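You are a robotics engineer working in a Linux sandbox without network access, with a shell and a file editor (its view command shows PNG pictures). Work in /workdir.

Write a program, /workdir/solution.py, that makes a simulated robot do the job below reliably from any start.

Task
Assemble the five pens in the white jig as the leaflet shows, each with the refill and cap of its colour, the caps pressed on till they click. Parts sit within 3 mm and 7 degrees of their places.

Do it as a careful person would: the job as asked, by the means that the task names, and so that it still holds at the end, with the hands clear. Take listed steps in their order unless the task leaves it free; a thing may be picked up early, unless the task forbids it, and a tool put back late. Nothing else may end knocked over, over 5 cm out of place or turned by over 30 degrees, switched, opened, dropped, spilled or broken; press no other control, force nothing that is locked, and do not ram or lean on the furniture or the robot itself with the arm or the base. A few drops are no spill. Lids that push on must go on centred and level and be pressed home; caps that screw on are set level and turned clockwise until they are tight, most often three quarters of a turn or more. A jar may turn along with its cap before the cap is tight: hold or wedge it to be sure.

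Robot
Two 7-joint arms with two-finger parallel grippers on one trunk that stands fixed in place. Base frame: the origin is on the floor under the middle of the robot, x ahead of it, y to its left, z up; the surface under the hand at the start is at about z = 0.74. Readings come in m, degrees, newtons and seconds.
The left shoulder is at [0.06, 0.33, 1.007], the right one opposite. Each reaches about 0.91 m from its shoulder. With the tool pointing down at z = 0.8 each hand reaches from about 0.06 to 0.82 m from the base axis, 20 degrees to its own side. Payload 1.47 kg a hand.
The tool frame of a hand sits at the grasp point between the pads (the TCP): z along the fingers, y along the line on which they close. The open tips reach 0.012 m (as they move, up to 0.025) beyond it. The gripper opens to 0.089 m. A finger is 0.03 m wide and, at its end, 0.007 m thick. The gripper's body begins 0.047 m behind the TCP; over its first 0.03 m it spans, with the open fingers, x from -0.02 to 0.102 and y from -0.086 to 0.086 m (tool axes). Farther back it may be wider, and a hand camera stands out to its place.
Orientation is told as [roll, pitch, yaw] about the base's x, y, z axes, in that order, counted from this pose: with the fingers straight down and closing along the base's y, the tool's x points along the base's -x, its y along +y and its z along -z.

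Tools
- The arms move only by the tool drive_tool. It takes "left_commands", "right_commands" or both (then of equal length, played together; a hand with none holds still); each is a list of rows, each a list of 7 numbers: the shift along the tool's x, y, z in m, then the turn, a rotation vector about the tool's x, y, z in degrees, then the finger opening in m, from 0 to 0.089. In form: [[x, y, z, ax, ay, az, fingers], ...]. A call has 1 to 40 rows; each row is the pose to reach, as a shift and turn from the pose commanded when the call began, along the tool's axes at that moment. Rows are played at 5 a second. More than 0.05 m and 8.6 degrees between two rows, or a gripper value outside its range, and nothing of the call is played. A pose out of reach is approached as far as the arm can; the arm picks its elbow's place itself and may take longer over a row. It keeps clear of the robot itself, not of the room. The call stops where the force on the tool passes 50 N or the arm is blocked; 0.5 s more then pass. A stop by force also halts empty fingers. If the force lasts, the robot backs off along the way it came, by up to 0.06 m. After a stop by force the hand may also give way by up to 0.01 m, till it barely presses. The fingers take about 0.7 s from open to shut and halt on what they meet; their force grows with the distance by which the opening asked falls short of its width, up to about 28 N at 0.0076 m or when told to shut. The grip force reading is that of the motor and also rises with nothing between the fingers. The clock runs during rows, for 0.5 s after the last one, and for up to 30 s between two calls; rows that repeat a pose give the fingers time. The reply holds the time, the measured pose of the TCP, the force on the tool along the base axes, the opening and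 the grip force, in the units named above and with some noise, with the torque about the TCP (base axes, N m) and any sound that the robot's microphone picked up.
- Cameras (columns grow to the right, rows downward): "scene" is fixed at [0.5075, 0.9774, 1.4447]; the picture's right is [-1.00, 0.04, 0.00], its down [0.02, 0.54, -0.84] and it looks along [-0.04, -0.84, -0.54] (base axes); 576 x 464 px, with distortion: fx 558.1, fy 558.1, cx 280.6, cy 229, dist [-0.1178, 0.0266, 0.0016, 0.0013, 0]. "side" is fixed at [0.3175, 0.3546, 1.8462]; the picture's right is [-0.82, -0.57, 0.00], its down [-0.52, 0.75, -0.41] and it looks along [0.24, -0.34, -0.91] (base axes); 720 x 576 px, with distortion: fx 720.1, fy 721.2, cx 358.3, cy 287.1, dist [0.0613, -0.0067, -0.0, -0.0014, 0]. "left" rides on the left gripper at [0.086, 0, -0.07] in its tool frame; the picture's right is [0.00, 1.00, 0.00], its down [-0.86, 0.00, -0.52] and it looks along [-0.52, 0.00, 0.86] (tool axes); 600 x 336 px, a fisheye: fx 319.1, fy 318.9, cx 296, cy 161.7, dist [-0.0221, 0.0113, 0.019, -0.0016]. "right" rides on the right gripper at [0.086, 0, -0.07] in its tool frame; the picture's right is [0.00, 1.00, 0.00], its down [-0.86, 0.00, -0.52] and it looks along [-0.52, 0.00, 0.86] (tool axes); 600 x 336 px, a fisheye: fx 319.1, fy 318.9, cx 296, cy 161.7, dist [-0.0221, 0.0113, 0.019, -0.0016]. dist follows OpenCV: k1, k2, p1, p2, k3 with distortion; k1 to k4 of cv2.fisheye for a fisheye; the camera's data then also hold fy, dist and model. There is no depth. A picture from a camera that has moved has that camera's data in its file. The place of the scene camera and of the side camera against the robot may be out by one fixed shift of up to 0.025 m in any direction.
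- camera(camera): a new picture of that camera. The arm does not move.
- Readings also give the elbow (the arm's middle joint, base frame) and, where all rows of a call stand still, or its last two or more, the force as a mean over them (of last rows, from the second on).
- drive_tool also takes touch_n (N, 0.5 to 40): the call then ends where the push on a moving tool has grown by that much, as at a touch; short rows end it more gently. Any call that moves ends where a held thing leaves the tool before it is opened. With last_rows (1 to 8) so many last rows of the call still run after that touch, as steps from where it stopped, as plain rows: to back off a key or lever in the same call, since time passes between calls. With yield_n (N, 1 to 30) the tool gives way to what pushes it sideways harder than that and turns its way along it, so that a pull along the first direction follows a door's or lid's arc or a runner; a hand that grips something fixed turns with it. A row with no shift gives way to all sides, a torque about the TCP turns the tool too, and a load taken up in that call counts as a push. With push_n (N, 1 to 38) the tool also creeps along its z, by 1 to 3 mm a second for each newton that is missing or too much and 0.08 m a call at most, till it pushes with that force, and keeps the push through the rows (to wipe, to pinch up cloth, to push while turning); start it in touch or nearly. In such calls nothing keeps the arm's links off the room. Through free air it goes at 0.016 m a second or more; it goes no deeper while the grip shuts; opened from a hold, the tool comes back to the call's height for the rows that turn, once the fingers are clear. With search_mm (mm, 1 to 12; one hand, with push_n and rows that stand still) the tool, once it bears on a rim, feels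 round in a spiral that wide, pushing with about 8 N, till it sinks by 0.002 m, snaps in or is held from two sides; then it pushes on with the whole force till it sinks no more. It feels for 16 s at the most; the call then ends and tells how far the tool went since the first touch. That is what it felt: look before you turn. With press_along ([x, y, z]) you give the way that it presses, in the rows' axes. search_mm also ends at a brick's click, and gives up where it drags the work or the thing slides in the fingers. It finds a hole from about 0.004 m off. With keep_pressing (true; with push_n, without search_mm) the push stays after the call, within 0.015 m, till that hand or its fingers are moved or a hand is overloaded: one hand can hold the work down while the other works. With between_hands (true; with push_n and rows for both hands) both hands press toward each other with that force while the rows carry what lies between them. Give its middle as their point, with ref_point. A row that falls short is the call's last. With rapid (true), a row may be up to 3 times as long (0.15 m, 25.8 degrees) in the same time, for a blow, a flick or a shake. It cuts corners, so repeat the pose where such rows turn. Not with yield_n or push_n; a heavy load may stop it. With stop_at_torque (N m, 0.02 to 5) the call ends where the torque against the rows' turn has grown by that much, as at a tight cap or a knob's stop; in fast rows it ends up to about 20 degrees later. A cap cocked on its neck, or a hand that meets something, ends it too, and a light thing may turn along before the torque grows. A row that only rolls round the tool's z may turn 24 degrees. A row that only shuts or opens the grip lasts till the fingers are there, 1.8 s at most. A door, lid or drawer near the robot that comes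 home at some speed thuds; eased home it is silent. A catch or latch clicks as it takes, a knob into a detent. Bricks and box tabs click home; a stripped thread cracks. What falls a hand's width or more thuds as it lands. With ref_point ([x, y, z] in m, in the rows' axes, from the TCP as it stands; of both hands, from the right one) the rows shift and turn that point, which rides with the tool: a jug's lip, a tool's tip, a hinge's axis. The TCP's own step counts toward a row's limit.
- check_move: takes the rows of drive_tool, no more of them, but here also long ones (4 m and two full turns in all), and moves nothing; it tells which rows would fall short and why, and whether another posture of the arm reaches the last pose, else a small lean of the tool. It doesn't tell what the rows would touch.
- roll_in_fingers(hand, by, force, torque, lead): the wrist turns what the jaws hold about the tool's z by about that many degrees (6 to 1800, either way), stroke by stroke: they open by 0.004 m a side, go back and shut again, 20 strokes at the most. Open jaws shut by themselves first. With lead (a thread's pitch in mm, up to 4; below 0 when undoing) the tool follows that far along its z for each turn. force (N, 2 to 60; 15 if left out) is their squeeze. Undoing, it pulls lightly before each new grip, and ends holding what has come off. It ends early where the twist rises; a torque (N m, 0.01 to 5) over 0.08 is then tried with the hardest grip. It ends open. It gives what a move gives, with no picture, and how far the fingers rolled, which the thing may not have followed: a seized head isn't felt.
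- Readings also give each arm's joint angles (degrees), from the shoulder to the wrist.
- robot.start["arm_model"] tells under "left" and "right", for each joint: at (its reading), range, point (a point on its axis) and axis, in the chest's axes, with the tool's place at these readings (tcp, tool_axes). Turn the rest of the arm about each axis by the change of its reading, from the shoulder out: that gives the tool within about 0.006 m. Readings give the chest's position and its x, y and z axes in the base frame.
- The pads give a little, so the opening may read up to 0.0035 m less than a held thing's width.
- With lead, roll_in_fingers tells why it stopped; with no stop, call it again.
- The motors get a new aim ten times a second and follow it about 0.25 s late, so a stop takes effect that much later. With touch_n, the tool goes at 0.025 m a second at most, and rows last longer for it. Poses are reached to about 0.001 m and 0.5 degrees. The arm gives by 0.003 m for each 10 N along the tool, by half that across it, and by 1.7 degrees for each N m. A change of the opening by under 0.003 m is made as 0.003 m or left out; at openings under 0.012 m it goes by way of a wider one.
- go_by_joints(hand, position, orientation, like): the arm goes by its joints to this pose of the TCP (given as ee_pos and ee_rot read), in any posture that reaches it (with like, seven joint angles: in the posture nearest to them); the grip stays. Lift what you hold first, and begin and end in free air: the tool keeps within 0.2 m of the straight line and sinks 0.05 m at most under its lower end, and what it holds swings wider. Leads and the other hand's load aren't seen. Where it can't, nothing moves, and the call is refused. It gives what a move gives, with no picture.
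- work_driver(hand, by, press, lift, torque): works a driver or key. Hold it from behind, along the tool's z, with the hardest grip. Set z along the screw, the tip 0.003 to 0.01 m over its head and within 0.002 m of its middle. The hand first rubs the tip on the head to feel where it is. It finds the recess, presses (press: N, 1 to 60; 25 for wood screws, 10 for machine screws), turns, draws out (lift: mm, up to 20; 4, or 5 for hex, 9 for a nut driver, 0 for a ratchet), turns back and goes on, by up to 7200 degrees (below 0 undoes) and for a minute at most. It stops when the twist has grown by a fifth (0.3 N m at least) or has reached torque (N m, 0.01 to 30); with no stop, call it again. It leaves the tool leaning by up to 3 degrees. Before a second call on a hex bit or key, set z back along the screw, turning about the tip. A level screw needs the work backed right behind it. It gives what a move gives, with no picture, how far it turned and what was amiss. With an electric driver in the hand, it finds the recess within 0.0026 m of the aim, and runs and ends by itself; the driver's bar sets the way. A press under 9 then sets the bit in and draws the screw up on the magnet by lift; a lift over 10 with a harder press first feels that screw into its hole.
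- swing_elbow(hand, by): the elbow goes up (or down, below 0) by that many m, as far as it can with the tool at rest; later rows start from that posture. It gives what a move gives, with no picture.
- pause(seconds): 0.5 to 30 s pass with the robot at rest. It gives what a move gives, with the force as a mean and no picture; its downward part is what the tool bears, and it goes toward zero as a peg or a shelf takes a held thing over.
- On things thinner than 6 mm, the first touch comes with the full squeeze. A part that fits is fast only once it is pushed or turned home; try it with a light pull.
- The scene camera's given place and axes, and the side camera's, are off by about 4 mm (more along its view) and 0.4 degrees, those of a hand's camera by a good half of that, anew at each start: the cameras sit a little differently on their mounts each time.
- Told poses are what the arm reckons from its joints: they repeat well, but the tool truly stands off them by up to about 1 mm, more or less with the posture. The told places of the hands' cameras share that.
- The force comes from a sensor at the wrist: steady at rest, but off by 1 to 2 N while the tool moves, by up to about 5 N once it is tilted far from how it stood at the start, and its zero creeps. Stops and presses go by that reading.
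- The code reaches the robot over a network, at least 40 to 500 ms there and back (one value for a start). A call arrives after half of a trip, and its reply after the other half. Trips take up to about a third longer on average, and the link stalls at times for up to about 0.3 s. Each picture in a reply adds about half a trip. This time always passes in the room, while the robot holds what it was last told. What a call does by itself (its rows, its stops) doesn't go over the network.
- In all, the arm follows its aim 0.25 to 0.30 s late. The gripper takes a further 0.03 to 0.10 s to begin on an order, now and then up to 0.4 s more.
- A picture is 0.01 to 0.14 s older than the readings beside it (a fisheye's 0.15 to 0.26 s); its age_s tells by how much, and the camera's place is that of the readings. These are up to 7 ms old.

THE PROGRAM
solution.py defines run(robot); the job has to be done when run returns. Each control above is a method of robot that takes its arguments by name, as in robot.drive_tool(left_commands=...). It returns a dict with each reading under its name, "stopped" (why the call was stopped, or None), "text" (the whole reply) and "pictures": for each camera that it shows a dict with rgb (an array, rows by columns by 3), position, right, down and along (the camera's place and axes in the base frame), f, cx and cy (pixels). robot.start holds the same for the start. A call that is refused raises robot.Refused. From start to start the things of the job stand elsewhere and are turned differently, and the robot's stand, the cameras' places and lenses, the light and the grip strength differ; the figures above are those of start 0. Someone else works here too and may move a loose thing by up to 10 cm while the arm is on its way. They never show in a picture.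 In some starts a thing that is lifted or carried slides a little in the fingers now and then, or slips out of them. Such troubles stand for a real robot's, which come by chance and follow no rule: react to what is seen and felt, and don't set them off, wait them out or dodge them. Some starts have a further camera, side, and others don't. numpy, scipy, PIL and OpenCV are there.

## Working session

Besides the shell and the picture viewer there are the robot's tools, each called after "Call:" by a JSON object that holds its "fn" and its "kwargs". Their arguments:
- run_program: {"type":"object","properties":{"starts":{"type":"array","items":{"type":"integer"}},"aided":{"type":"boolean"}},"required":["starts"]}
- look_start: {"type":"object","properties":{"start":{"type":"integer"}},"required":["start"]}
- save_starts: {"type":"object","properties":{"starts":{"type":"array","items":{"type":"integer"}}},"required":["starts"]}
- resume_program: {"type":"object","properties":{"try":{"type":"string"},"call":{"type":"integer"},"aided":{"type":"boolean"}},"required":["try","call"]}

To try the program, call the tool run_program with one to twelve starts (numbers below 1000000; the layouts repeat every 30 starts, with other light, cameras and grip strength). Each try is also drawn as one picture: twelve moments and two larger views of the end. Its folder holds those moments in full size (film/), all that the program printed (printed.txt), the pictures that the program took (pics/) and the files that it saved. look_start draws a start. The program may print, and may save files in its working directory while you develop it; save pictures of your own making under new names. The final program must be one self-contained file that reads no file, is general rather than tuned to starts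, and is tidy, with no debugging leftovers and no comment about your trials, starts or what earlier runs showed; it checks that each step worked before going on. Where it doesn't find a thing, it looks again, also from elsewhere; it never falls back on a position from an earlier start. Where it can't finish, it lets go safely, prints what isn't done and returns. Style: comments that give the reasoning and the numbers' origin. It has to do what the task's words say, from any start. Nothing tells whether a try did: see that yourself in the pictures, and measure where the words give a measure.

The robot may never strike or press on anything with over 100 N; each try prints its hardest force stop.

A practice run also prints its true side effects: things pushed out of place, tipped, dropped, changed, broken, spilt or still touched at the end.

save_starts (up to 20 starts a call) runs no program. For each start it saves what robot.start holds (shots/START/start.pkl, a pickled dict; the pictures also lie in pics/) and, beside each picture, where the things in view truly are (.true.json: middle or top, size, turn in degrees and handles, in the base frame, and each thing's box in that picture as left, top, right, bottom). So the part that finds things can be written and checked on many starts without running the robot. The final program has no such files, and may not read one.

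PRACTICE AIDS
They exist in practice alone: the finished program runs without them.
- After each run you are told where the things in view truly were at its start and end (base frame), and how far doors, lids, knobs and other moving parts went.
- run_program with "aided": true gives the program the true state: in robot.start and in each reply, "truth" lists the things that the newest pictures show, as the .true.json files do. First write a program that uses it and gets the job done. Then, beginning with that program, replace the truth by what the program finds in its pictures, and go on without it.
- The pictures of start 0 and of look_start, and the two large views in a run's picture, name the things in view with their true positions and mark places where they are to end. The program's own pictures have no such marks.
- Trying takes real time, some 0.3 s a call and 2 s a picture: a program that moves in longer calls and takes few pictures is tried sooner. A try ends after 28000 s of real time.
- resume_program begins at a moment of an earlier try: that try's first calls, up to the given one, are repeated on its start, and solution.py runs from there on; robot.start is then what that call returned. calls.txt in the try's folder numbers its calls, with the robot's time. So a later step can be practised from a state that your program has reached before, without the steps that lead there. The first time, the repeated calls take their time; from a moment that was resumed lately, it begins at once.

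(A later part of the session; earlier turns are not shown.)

View /workdir/tmp/scenes.png

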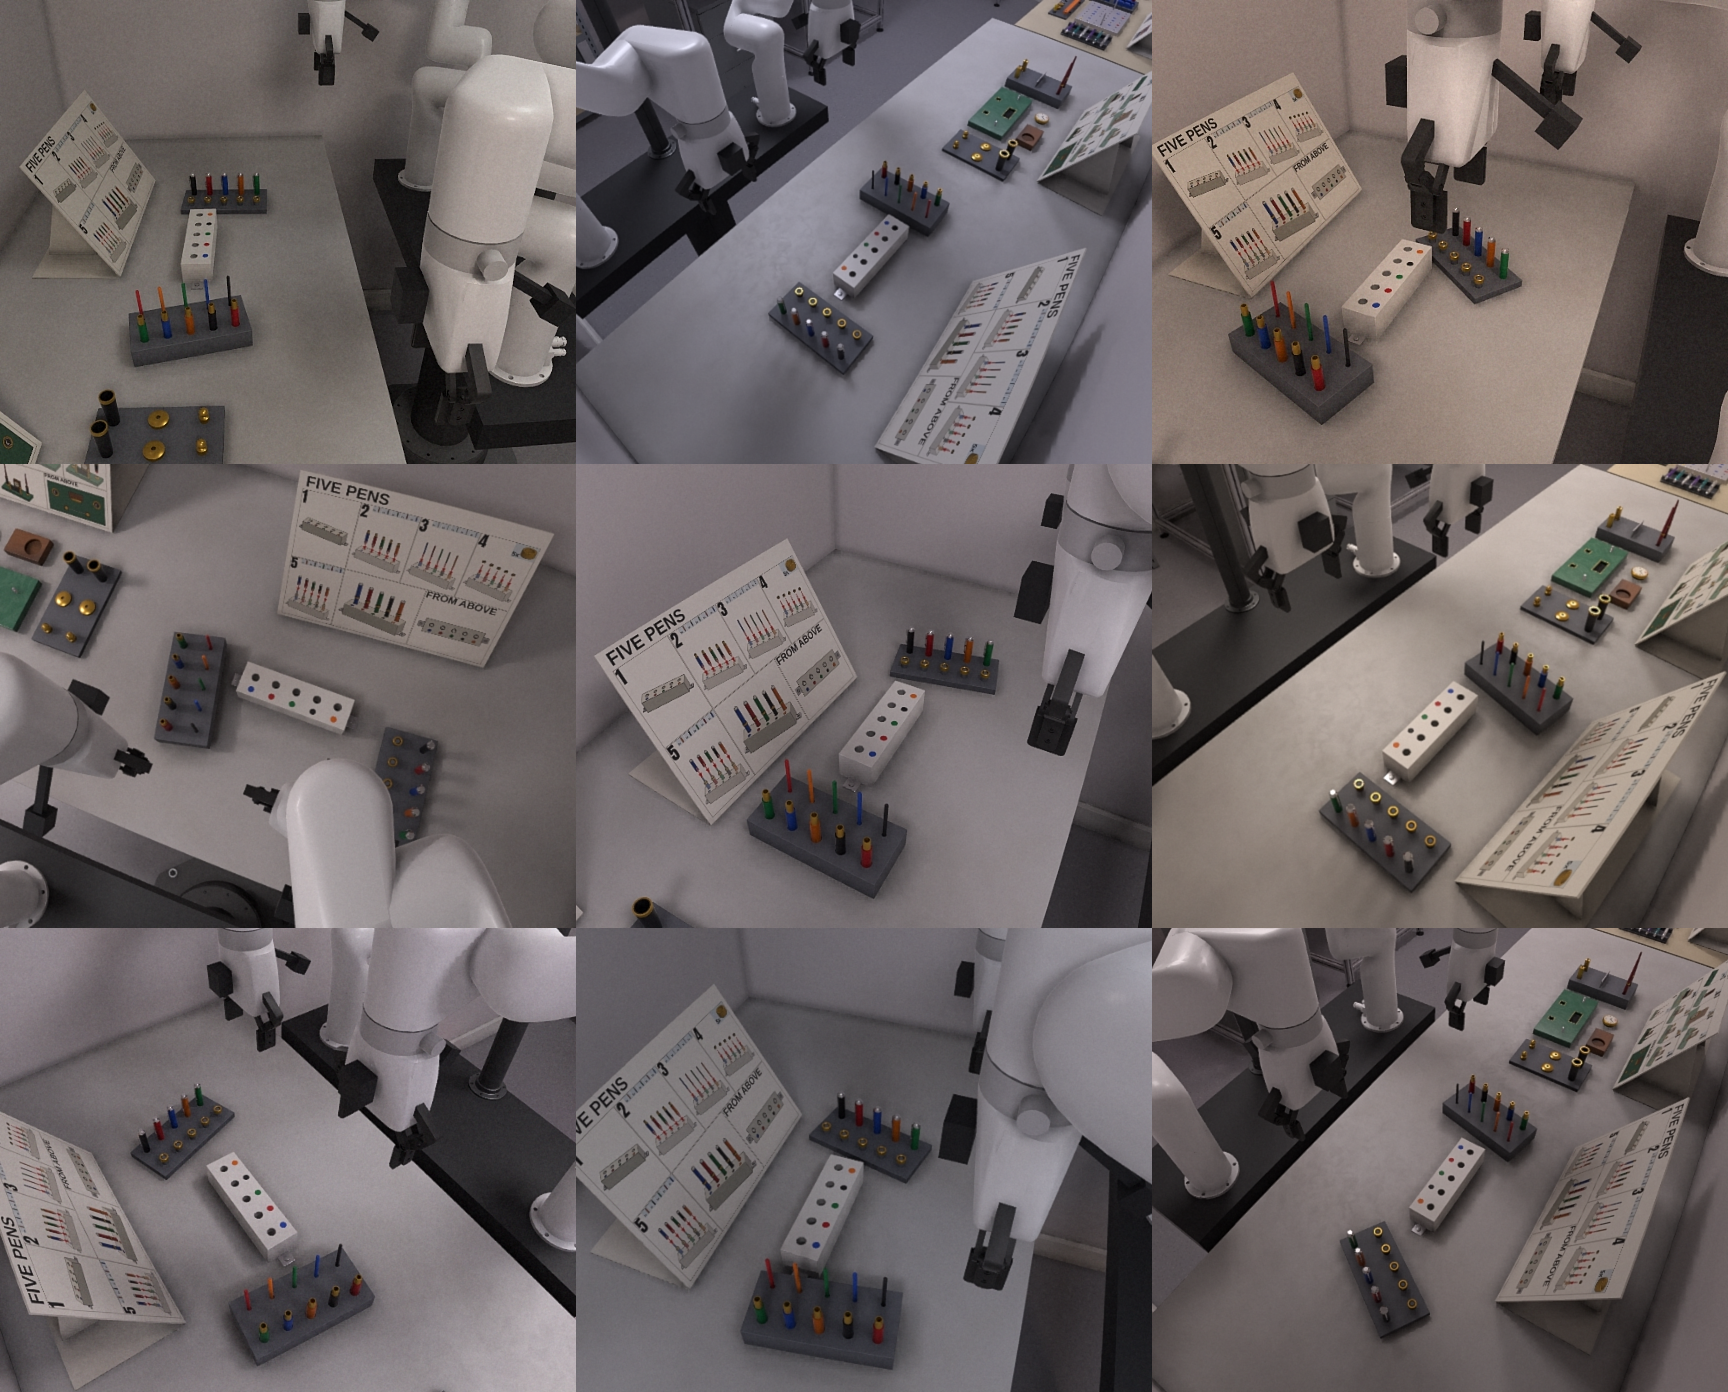

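View /workdir/tmp/a.png

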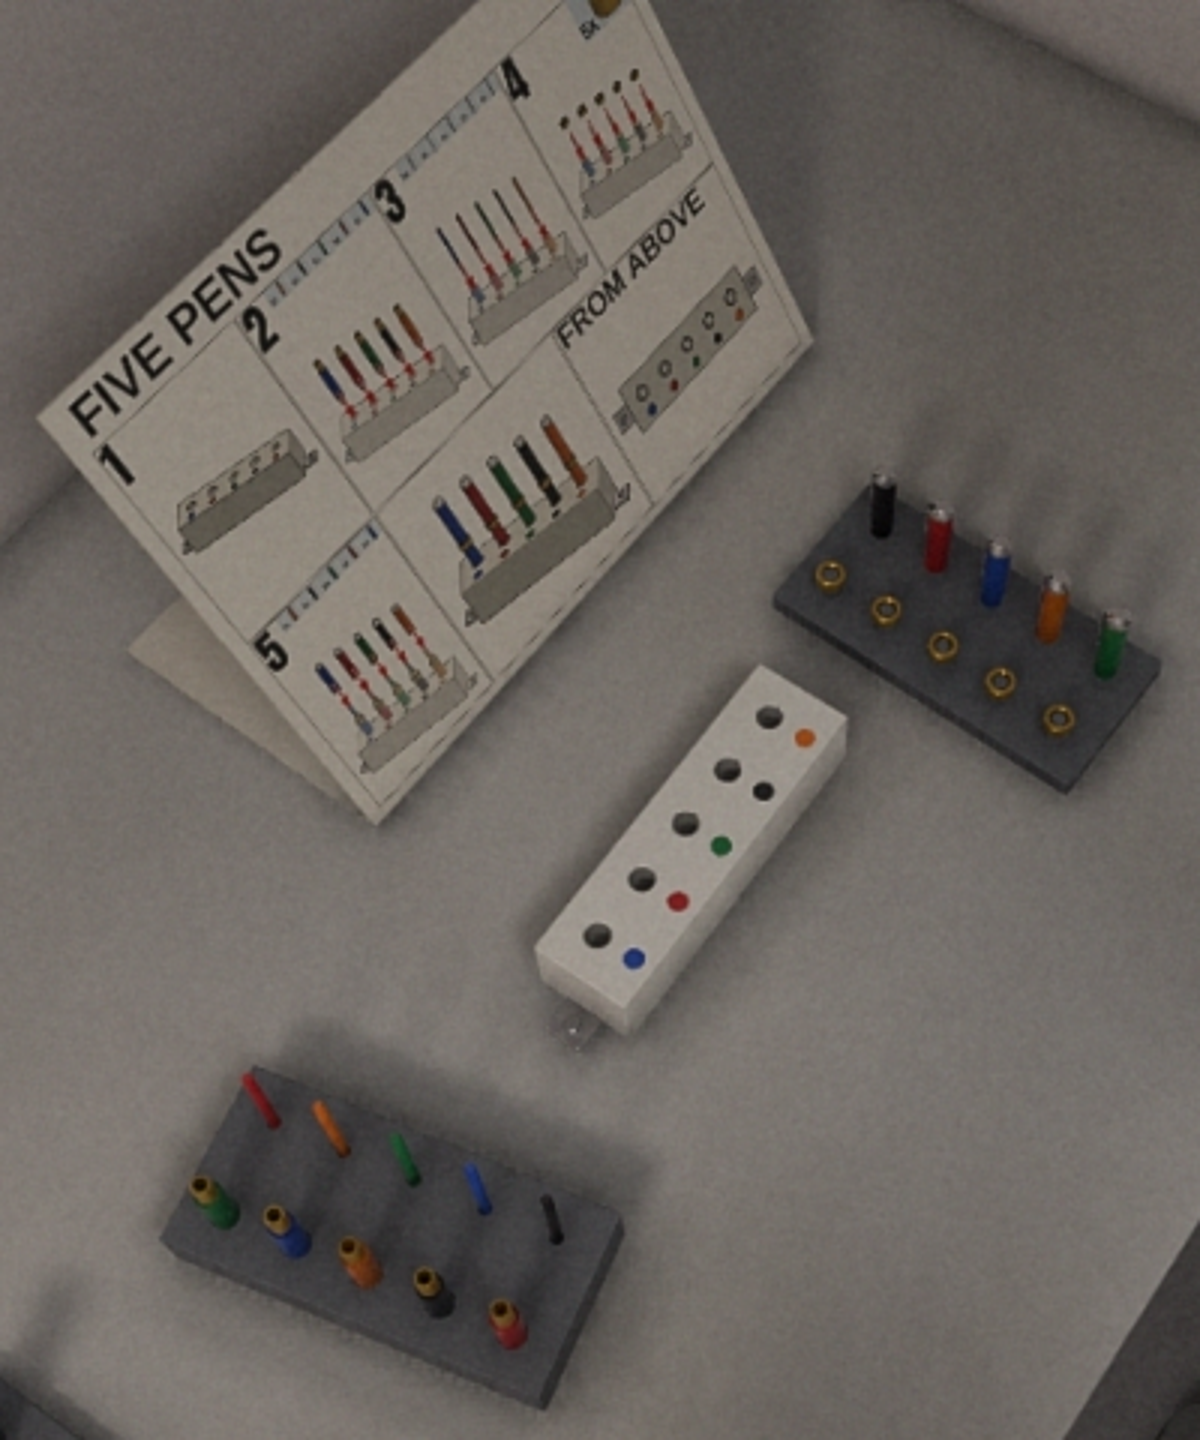

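```bash
cd /workdir; cat > lib0.py <<'EOF'
import numpy as np, cv2, pickle, time
from scipy.spatial.transform import Rotation as Rot
R0=np.diag([-1.,1,-1])
def rot(rpy): return Rot.from_euler('xyz',rpy,degrees=True).as_matrix()@R0
class Arm:
    def __init__(s,robot,name,st):
        s.robot=robot; s.name=name; s.st=st; s.open=s.st['r'][name+'_opening']
        s.open=min(s.open,0.089)
    def g(s,k): return s.st['r'][s.name+'_'+k]
    @property
    def p(s): return np.array(s.g('ee_pos'))
    @property
    def R(s): return rot(s.g('ee_rot'))
    def drive(s,rows,**kw):
        r=s.robot.drive_tool(**{s.name+'_commands':[[float(v) for v in x] for x in rows]},**kw)
        s.st['r']=r
        if r['stopped']: print('stopped',r['stopped'])
        return r
    def move(s,p,R=None,op=None,step=0.04,ang=8,hold=1,**kw):
        R=s.R if R is None else R
        if op is not None: s.open=op
        d=s.R.T@(np.array(p)-s.p); rv=Rot.from_matrix(s.R.T@R).as_rotvec(degrees=True)
        n=int(max(1,np.ceil(np.linalg.norm(d)/step),np.ceil(np.linalg.norm(rv)/ang)))
        n=min(n,40-hold)
        rows=[list(d*(i/n))+list(rv*(i/n))+[s.open] for i in list(range(1,n+1))+[n]*hold]
        return s.drive(rows,**kw)
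    def grip(s,op,n=1):
        s.open=op
        return s.drive([[0,0,0,0,0,0,op]]*n)
    def pic(s,tag=None,cam=None):
        r=s.robot.camera(camera=cam or s.name)
        if tag: pickle.dump(r,open(tag+'.pkl','wb'))
        return r['pictures'][cam or s.name]
    def show(s,t=''):
        print(t,s.st['r']['time_s'],s.g('ee_pos'),s.g('ee_rot'),'F',s.g('contact_force'),'M',s.g('moment'),'op',s.g('opening'),s.g('gripper_force'))
EOF
cat lib0.py > solution.py; cat >> solution.py <<'EOF'
def run(robot):
    st={'r':robot.start}
    L=Arm(robot,'left',st); R=Arm(robot,'right',st)
    print(robot.start.get('truth'))
    r=R.move([0.55,-0.0,0.95],rot([0,0,0]))
    print(r.keys()); print(r['text']); print(r['pictures'].keys())
    R.pic('jig_hi')
    R.move([0.62,0.0,0.86],rot([0,0,0])); R.show(); R.pic('jig_lo')
    R.move([0.62,-0.04,0.92],rot([0,-30,0])); R.show(); R.pic('leaf1')
    R.move([0.70,-0.11,0.90],rot([0,-30,0])); R.show(); R.pic('leaf2')
    R.move([0.70,0.0,0.90],rot([0,-30,0])); R.show(); R.pic('leaf3')
    R.move([0.59,-0.23,0.90],rot([0,0,0])); R.show(); R.pic('caps1')
    R.move([0.59,-0.23,0.86],rot([0,0,0])); R.show(); R.pic('caps2')
    R.move([0.59,-0.23,0.86],rot([0,0,-60])); R.show(); R.pic('caps3')
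    R.move([0.59,-0.23,0.86],rot([0,0,60]),op=0.03); R.show(); R.pic('caps4')
    R.move([0.59,-0.23,0.86],rot([0,0,0]),op=0.0); R.show(); R.pic('caps5')
    L.move([0.62,0.25,0.95],rot([0,0,0])); L.show(); L.pic('bar1')
    L.move([0.62,0.25,0.885],rot([0,0,0])); L.show(); L.pic('bar2')
    r=robot.camera(camera='side'); print(r['text'])
EOF
```

```text
(no output)
```

Call:
{"fn": "run_program", "kwargs": {"starts": [0], "aided": true}}

```text
start 0: the program ran to its end; ended at 32 s after 25 calls; force stops 0; side effects: none; picture: runs/003_start0/film.png
truly, at the start (base frame, m): pen barrel middle [0.666, 0.277, 0.789], turned -78.0 degrees; pen refill middle [0.599, 0.208, 0.795], turned -78.0 degrees; centre ring middle [0.508, -0.201, 0.768], turned -92.0 degrees; pen barrel middle [0.549, 0.251, 0.789], turned -78.0 degrees; pen refill middle [0.717, 0.234, 0.795], turned -78.0 degrees; centre ring middle [0.548, -0.202, 0.768], turned -92.0 degrees; pen barrel middle [0.705, 0.286, 0.789], turned -78.0 degrees; pen refill middle [0.638, 0.217, 0.795], turned -78.0 degrees; centre ring middle [0.588, -0.203, 0.768], turned -92.0 degrees; pen barrel middle [0.588, 0.26, 0.789], turned -78.0 degrees; pen refill middle [0.56, 0.199, 0.795], turned -78.0 degrees; centre ring middle [0.628, -0.205, 0.768], turned -92.0 degrees; pen barrel middle [0.627, 0.269, 0.789], turned -78.0 degrees; pen refill middle [0.678, 0.226, 0.795], turned -78.0 degrees; centre ring middle [0.668, -0.206, 0.768], turned -92.0 degrees; pen cap middle [0.588, -0.255, 0.784], turned -92.0 degrees
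truly, at the end (base frame, m): pen barrel middle [0.666, 0.277, 0.789], turned -78.0 degrees; pen refill middle [0.599, 0.208, 0.795], turned -78.0 degrees; centre ring middle [0.508, -0.201, 0.768], turned -92.0 degrees; pen barrel middle [0.549, 0.251, 0.789], turned -78.0 degrees; pen refill middle [0.717, 0.234, 0.795], turned -78.0 degrees; centre ring middle [0.548, -0.202, 0.768], turned -92.0 degrees; pen barrel middle [0.705, 0.286, 0.789], turned -78.0 degrees; pen refill middle [0.638, 0.217, 0.795], turned -78.0 degrees; centre ring middle [0.588, -0.203, 0.768], turned -92.0 degrees; pen barrel middle [0.588, 0.26, 0.789], turned -78.0 degrees; pen refill middle [0.56, 0.199, 0.795], turned -78.0 degrees; centre ring middle [0.628, -0.205, 0.768], turned -92.0 degrees; pen barrel middle [0.627, 0.269, 0.789], turned -78.0 degrees; pen refill middle [0.678, 0.226, 0.795], turned -78.0 degrees; centre ring middle [0.668, -0.206, 0.768], turned -92.0 degrees; pen cap middle [0.588, -0.255, 0.784], turned -92.0 degrees
: 0, 'foot_top_z': [0.764, 0.772]}, {'name': 'pen cap', 'centre': [0.588, -0.255, 0.784], 'size': [0.014, 0.017, 0.061], 'yaw': -92.0, 'tilt': 0, 'foot_top_z': [0.754, 0.815]}]
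dict_keys(['stopped', 'text', 'time_s', 'left_ee_pos', 'left_ee_rot', 'left_contact_force', 'left_moment', 'left_opening', 'left_gripper_force', 'left_joint angles', 'left_elbow', 'right_ee_pos', 'right_ee_rot', 'right_contact_force', 'right_moment', 'right_opening', 'right_gripper_force', 'right_joint angles', 'right_elbow', "right joints allow a turn about the tool's z of", 'chest position', 'chest axes', 'truth', 'pictures'])
time_s: 2.6
left_ee_pos: [0.3312, 0.6245, 1.0514]
left_ee_rot: [0.0, 0.0, -0.1]
left_contact_force: [0.4, -0.4, 0.1]
left_moment: [0.04, 0.05, -0.01]
left_opening: 0.0887
left_gripper_force: 0.1
left_joint angles: [-55.9, -15.4, 7.4, 118.9, 2.0, 76.5, 130.7]
left_elbow: [0.05, 0.303, 1.303]
right_ee_pos: [0.5496, -0.0002, 0.9494]
right_ee_rot: [-0.1, 0.0, 0.0]
right_contact_force: [-0.1, 0.0, 0.3]
right_moment: [0.02, -0.01, 0.0]
right_opening: 0.0887
right_gripper_force: 0.0
right_joint angles: [57.8, 27.1, -30.3, 87.4, 14.2, 69.3, -154.8]
right_elbow: [0.1749, -0.1969, 1.2471]
right joints allow a turn about the tool's z of: [350.0, -20.0]
chest position: [-0.0001, -0.0002, 1.0071]
chest axes: [[1.0, 0.0, 0.0], [0.0, 1.0, 0.0], [0.0, 0.0, 1.0]]
dict_keys([])
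 4.6 [0.6203, 0.0, 0.8605] [0.0, 0.0, 0.0] F [-0.2, -0.1, 0.1] M [0.02, -0.03, 0.0] op 0.0887 0.0
 6.6 [0.6197, -0.04, 0.9204] [0.1, -30.0, 0.0] F [0.0, 0.3, 0.6] M [-0.03, 0.03, -0.03] op 0.0887 0.0
 8.5 [0.7006, -0.1102, 0.8992] [0.1, -29.9, 0.0] F [0.1, 0.1, 0.5] M [-0.02, 0.04, -0.02] op 0.0887 0.2
 10.5 [0.6998, 0.0001, 0.9] [0.0, -29.9, 0.1] F [0.0, -0.4, 0.2] M [0.04, 0.0, 0.02] op 0.0887 0.0
 13.1 [0.5896, -0.2301, 0.9] [0.1, -0.2, -0.1] F [0.2, 0.1, 0.2] M [0.0, 0.03, 0.0] op 0.0887 0.1
 14.7 [0.5895, -0.2292, 0.8601] [0.0, 0.0, 0.0] F [0.0, 0.1, 0.3] M [0.0, 0.0, 0.0] op 0.0887 0.0
 17.5 [0.5904, -0.2304, 0.8601] [-0.2, -0.2, -60.1] F [0.3, 0.1, -0.1] M [0.0, 0.04, 0.0] op 0.0887 0.1
 21.8 [0.5903, -0.2307, 0.8606] [-0.2, -0.1, 50.1] F [-0.9, 0.1, 0.3] M [0.02, -0.13, -0.01] op 0.0296 0.2
 24.4 [0.5893, -0.2293, 0.8594] [0.0, 0.1, -0.1] F [0.2, 0.1, -0.1] M [0.0, 0.03, 0.0] op 0.0 22.5
 29.5 [0.6198, 0.249, 0.9497] [0.0, 0.1, -0.1] F [0.1, -0.1, 0.3] M [-0.01, 0.0, -0.01] op 0.0887 0.1
 31.1 [0.6201, 0.2512, 0.885] [0.0, 0.1, -0.1] F [0.1, -0.3, -0.4] M [0.03, -0.01, 0.0] op 0.0887 0.0
taken
```

```bash
cd /workdir; ls -R runs/003_start0; cat runs/003_start0/calls.txt | cut -c1-200; cat > up.py <<'EOF'
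import sys,pickle,cv2,numpy as np
# up.py out scale file[:x0,y0,x1,y1][:r] ...   stack crops
out=sys.argv[1]; sc=float(sys.argv[2]); ims=[]
for a in sys.argv[3:]:
    p=a.split(':')
    if p[0].endswith('pkl'):
        r=pickle.load(open(p[0],'rb')); r=r.get('pictures',{'a':r}); im=list(r.values())[0]['rgb'][...,::-1]
    else: im=cv2.imread(p[0])
    if len(p)>1 and p[1]:
        x0,y0,x1,y1=map(int,p[1].split(',')); im=im[y0:y1,x0:x1]
    if len(p)>2: im=im[::-1,::-1]
    ims.append(cv2.resize(np.ascontiguousarray(im),None,fx=sc,fy=sc,interpolation=cv2.INTER_CUBIC))
w=max(i.shape[1] for i in ims); h=max(i.shape[0] for i in ims)
nc=max(1,min(len(ims),1900//w)); nr=-(-len(ims)//nc)
W=np.zeros((nr*h,nc*w,3),np.uint8)
for k,i in enumerate(ims): W[k//nc*h:k//nc*h+i.shape[0],k%nc*w:k%nc*w+i.shape[1]]=i
cv2.imwrite(out,W)
EOF
D=runs/003_start0; F=$(dirname $(find $D -name leaf1.pkl)); python3 up.py tmp/a.png 1.5 $F/jig_hi.pkl $F/jig_lo.pkl $F/leaf1.pkl::r $F/leaf2.pkl::r $F/leaf3.pkl::r $F/caps1.pkl;  python3 up.py tmp/b.png 1.5 $F/caps2.pkl $F/caps3.pkl $F/caps4.pkl $F/caps5.pkl $F/bar1.pkl $F/bar2.pkl
```

```text
runs/003_start0:
bar1.pkl
bar2.pkl
calls.txt
caps1.pkl
caps2.pkl
caps3.pkl
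caps4.pkl
caps5.pkl
film
film.png
jig_hi.pkl
jig_lo.pkl
leaf1.pkl
leaf2.pkl
leaf3.pkl
pics
printed.txt
solution.py

runs/003_start0/film:
00_0s.png
01_0s.png
02_7s.png
03_7s.png
04_13s.png
05_13s.png
06_22s.png
07_22s.png
08_30s.png
09_30s.png
10_32s.png
11_32s.png

runs/003_start0/pics:
000_left.json
000_left.png
000_right.json
000_right.png
000_scene.json
000_scene.png
000_side.json
000_side.png
002_right.json
002_right.png
004_right.json
004_right.png
007_right.json
007_right.png
009_right.json
009_right.png
011_right.json
011_right.png
014_right.json
014_right.png
016_right.json
016_right.png
018_right.json
018_right.png
021_right.json
021_right.png
023_right.json
023_right.png
026_left.json
026_left.png
028_left.json
028_left.png
029_side.json
029_side.png
1 2.6 s drive_tool
2 2.8 s camera
3 4.6 s drive_tool
4 4.8 s camera
5 6.6 s drive_tool
6 6.8 s camera
7 8.5 s drive_tool
8 8.7 s camera
9 10.5 s drive_tool
10 10.7 s camera
11 13.1 s drive_tool
12 13.2 s camera
13 14.7 s drive_tool
14 14.8 s camera
15 17.5 s drive_tool
16 17.6 s camera
17 21.8 s drive_tool
18 22.0 s camera
19 24.4 s drive_tool
20 24.6 s camera
21 29.5 s drive_tool
22 29.7 s camera
23 31.1 s drive_tool
24 31.3 s camera
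25 31.6 s camera
```

View /workdir/tmp/a.png

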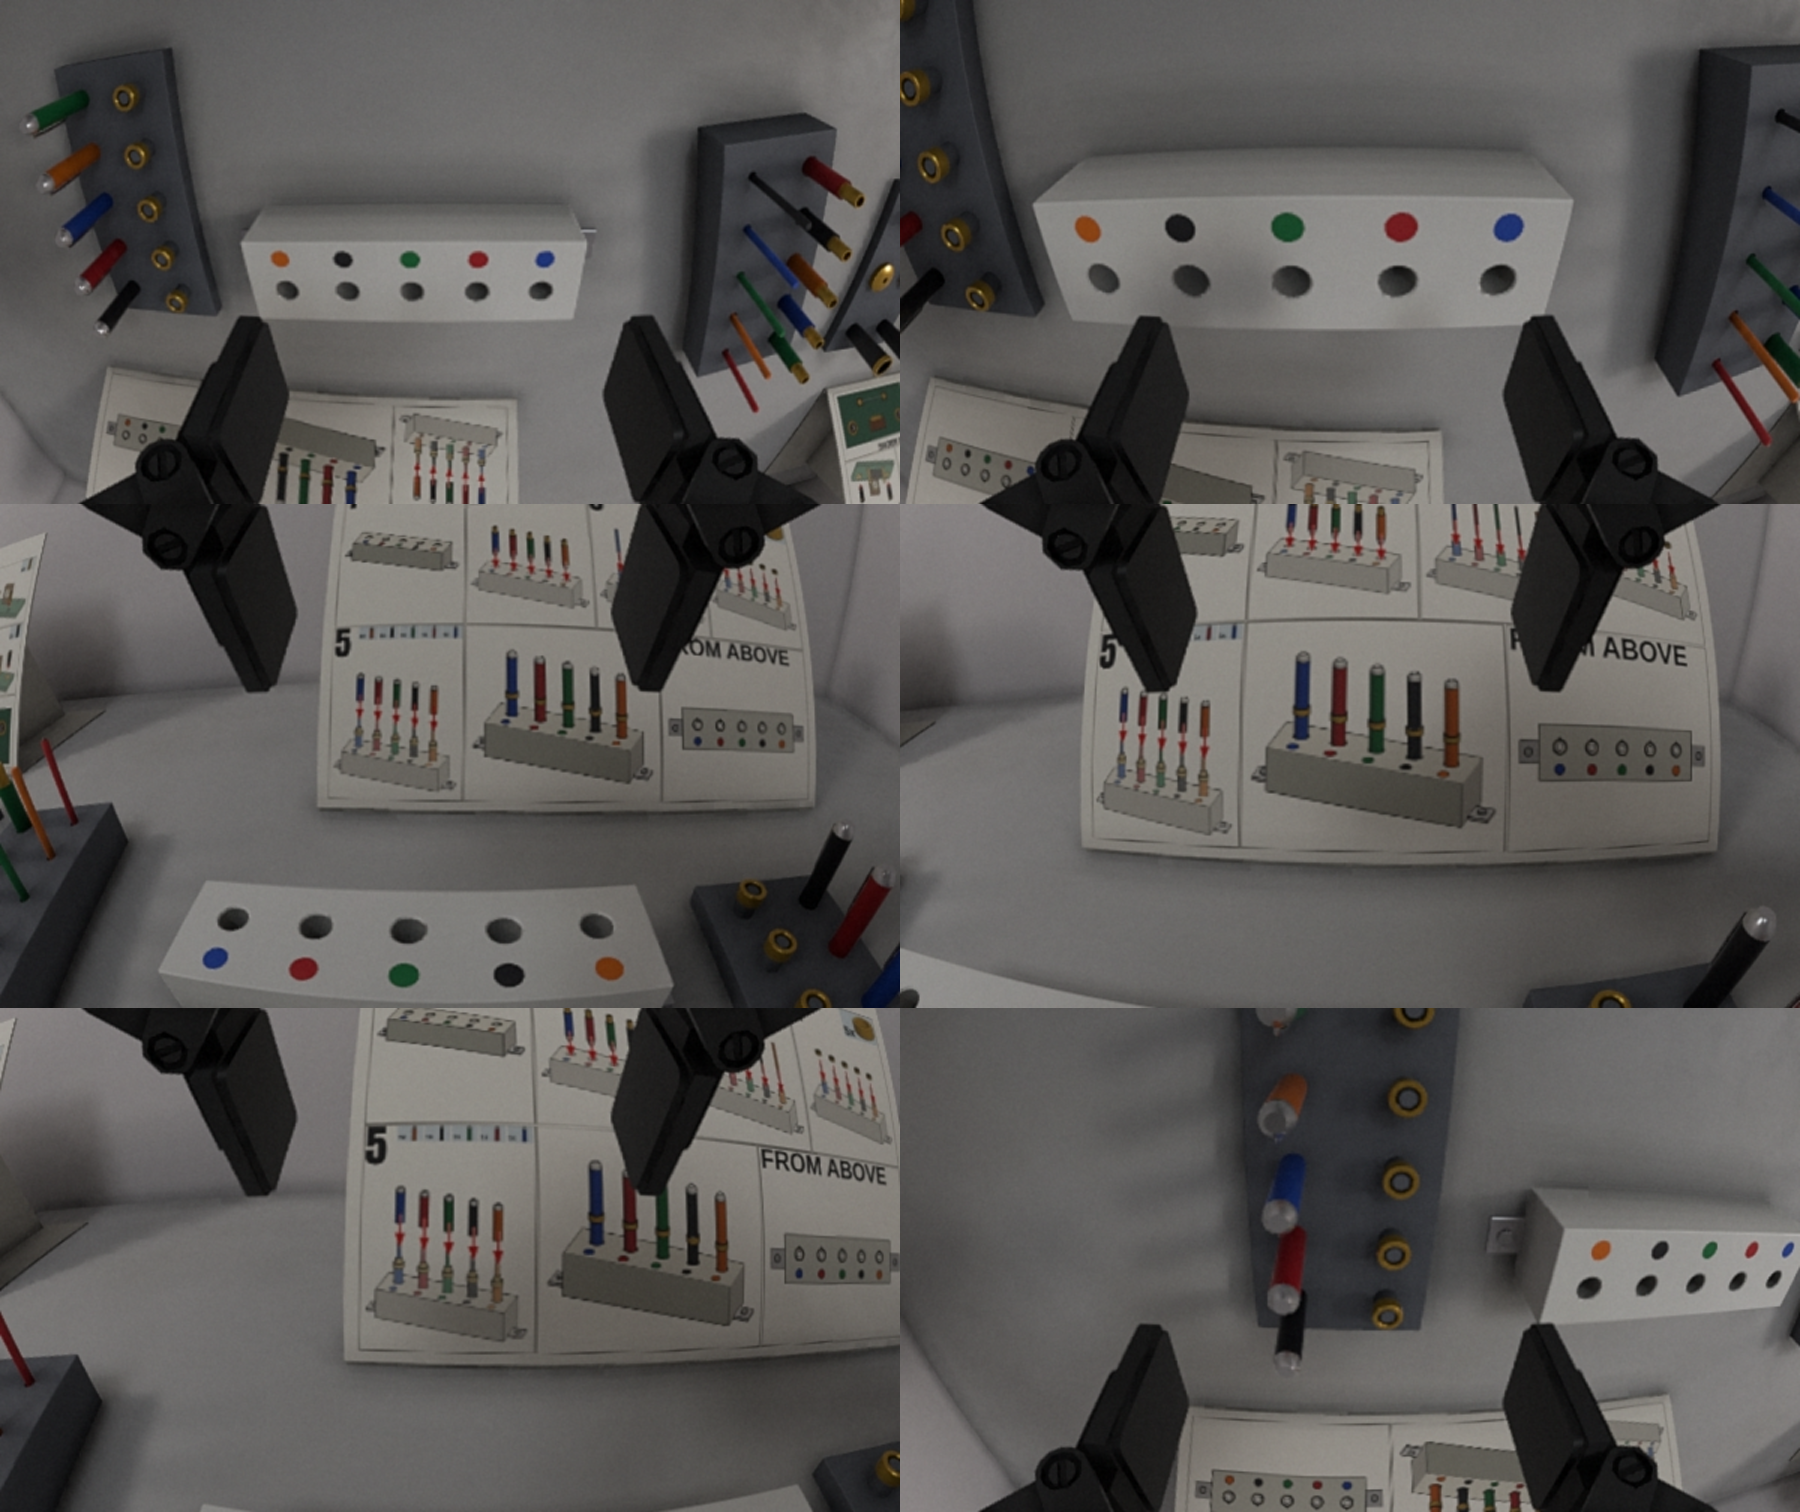

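View /workdir/tmp/b.png

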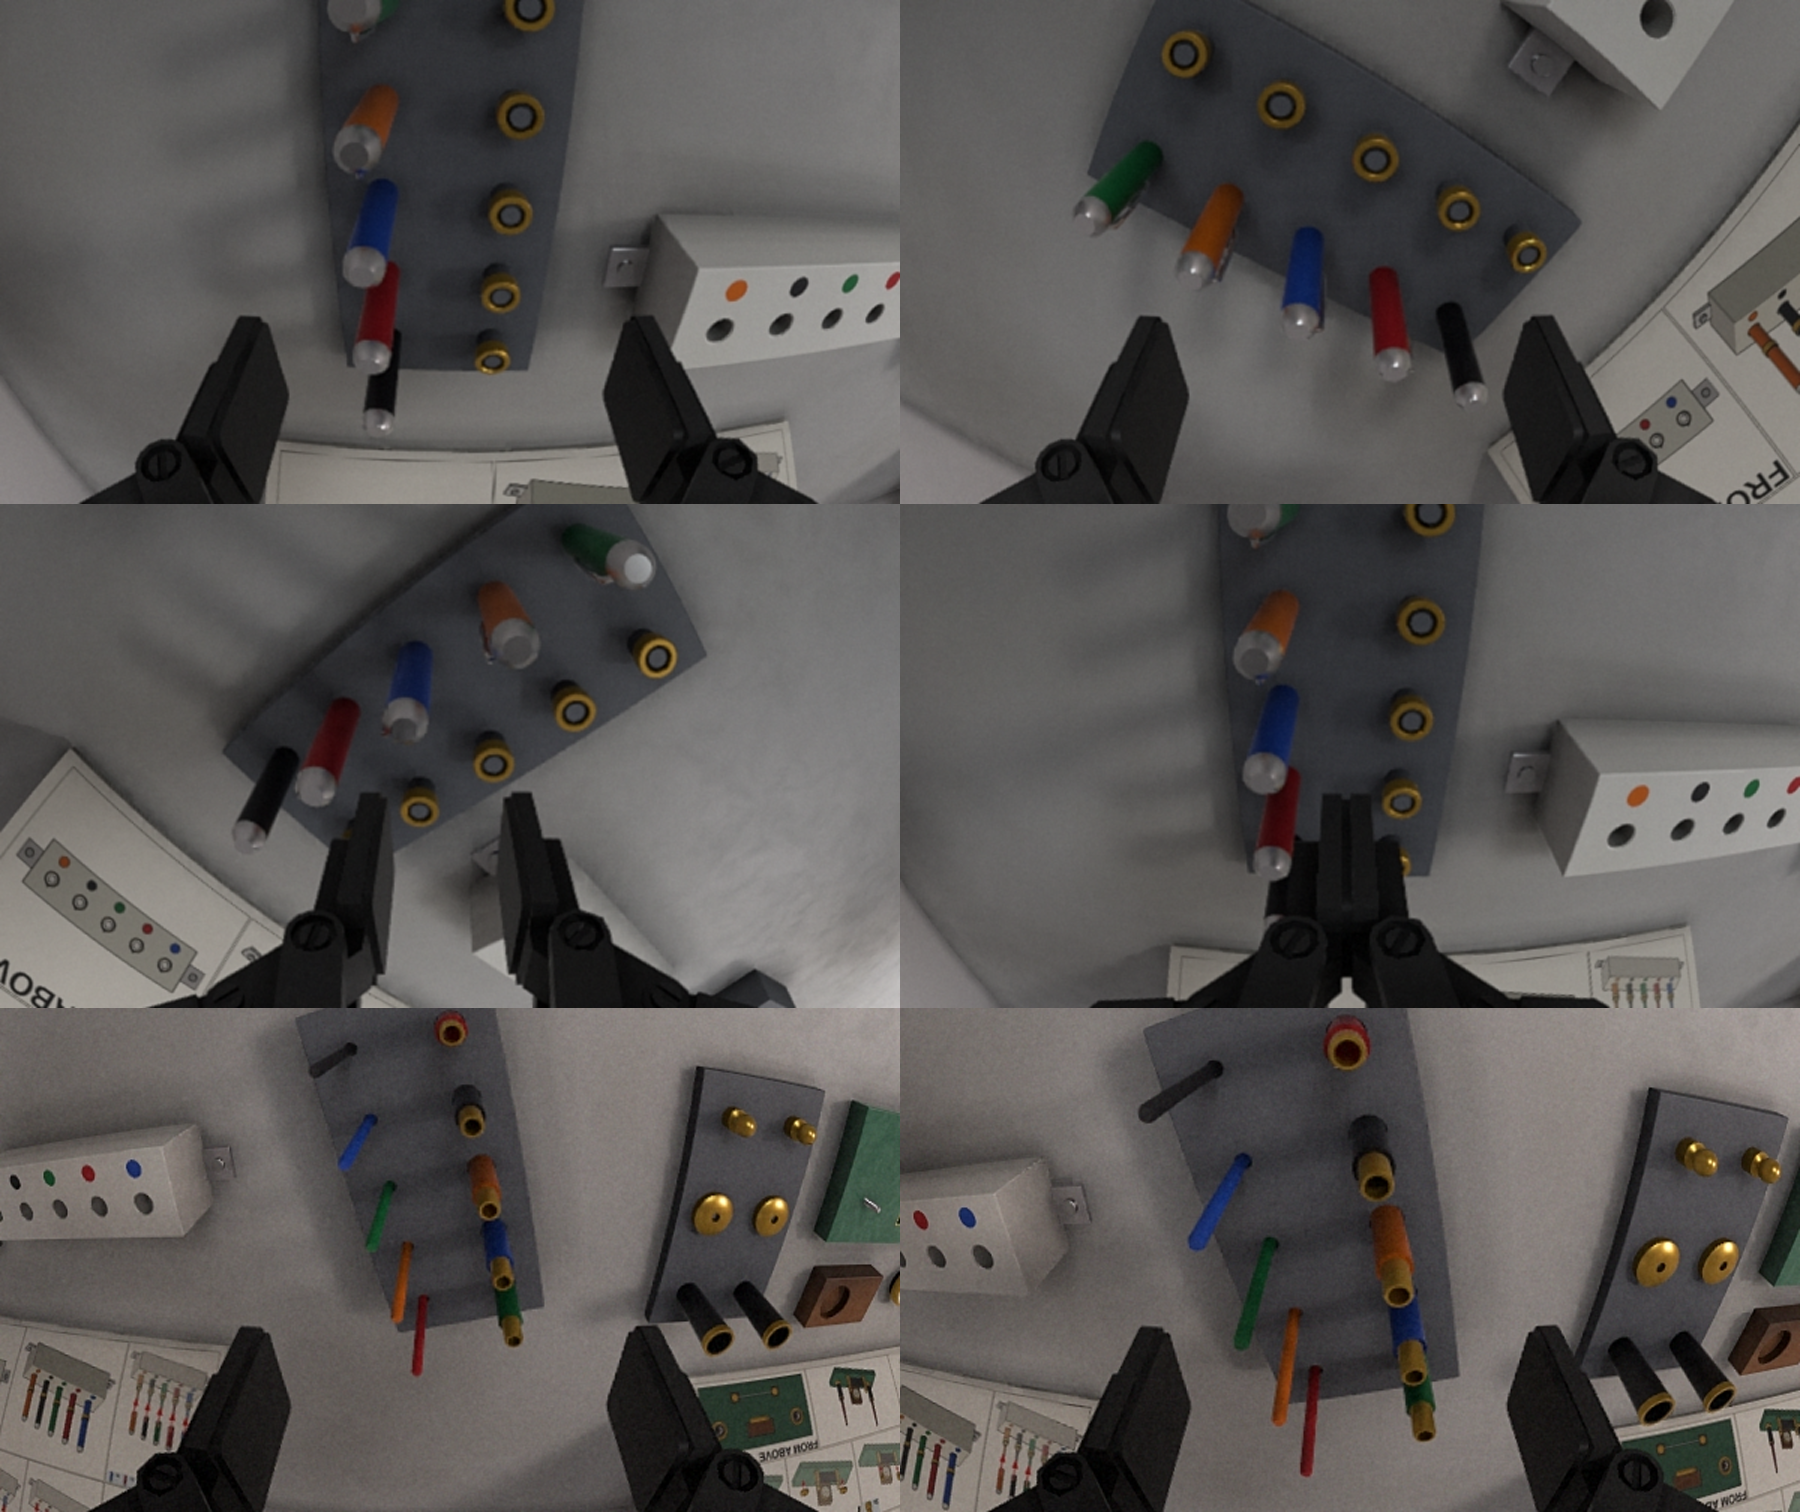

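```bash
cd /workdir; F=runs/003_start0; python3 up.py tmp/a.png 5 $F/leaf2.pkl:50,120,380,260:r $F/caps4.pkl:0,210,150,336 ; cat $F/film/../printed.txt | head -c 600
```

```text
[{'name': 'pen barrel', 'centre': [0.666, 0.277, 0.789], 'size': [0.014, 0.014, 0.086], 'yaw': -78.0, 'tilt': 0, 'foot_top_z': [0.746, 0.832]}, {'name': 'pen refill', 'centre': [0.599, 0.208, 0.795], 'size': [0.006, 0.006, 0.098], 'yaw': -78.0, 'tilt': 1, 'foot_top_z': [0.746, 0.844]}, {'name': 'centre ring', 'centre': [0.508, -0.201, 0.768], 'size': [0.017, 0.017, 0.008], 'yaw': -92.0, 'tilt': 0, 'foot_top_z': [0.764, 0.772]}, {'name': 'pen barrel', 'centre': [0.549, 0.251, 0.789], 'size': [0.014, 0.014, 0.086], 'yaw': -78.0, 'tilt': 0, 'foot_top_z': [0.746, 0.832]}, {'name': 'pen refill', 'c
```

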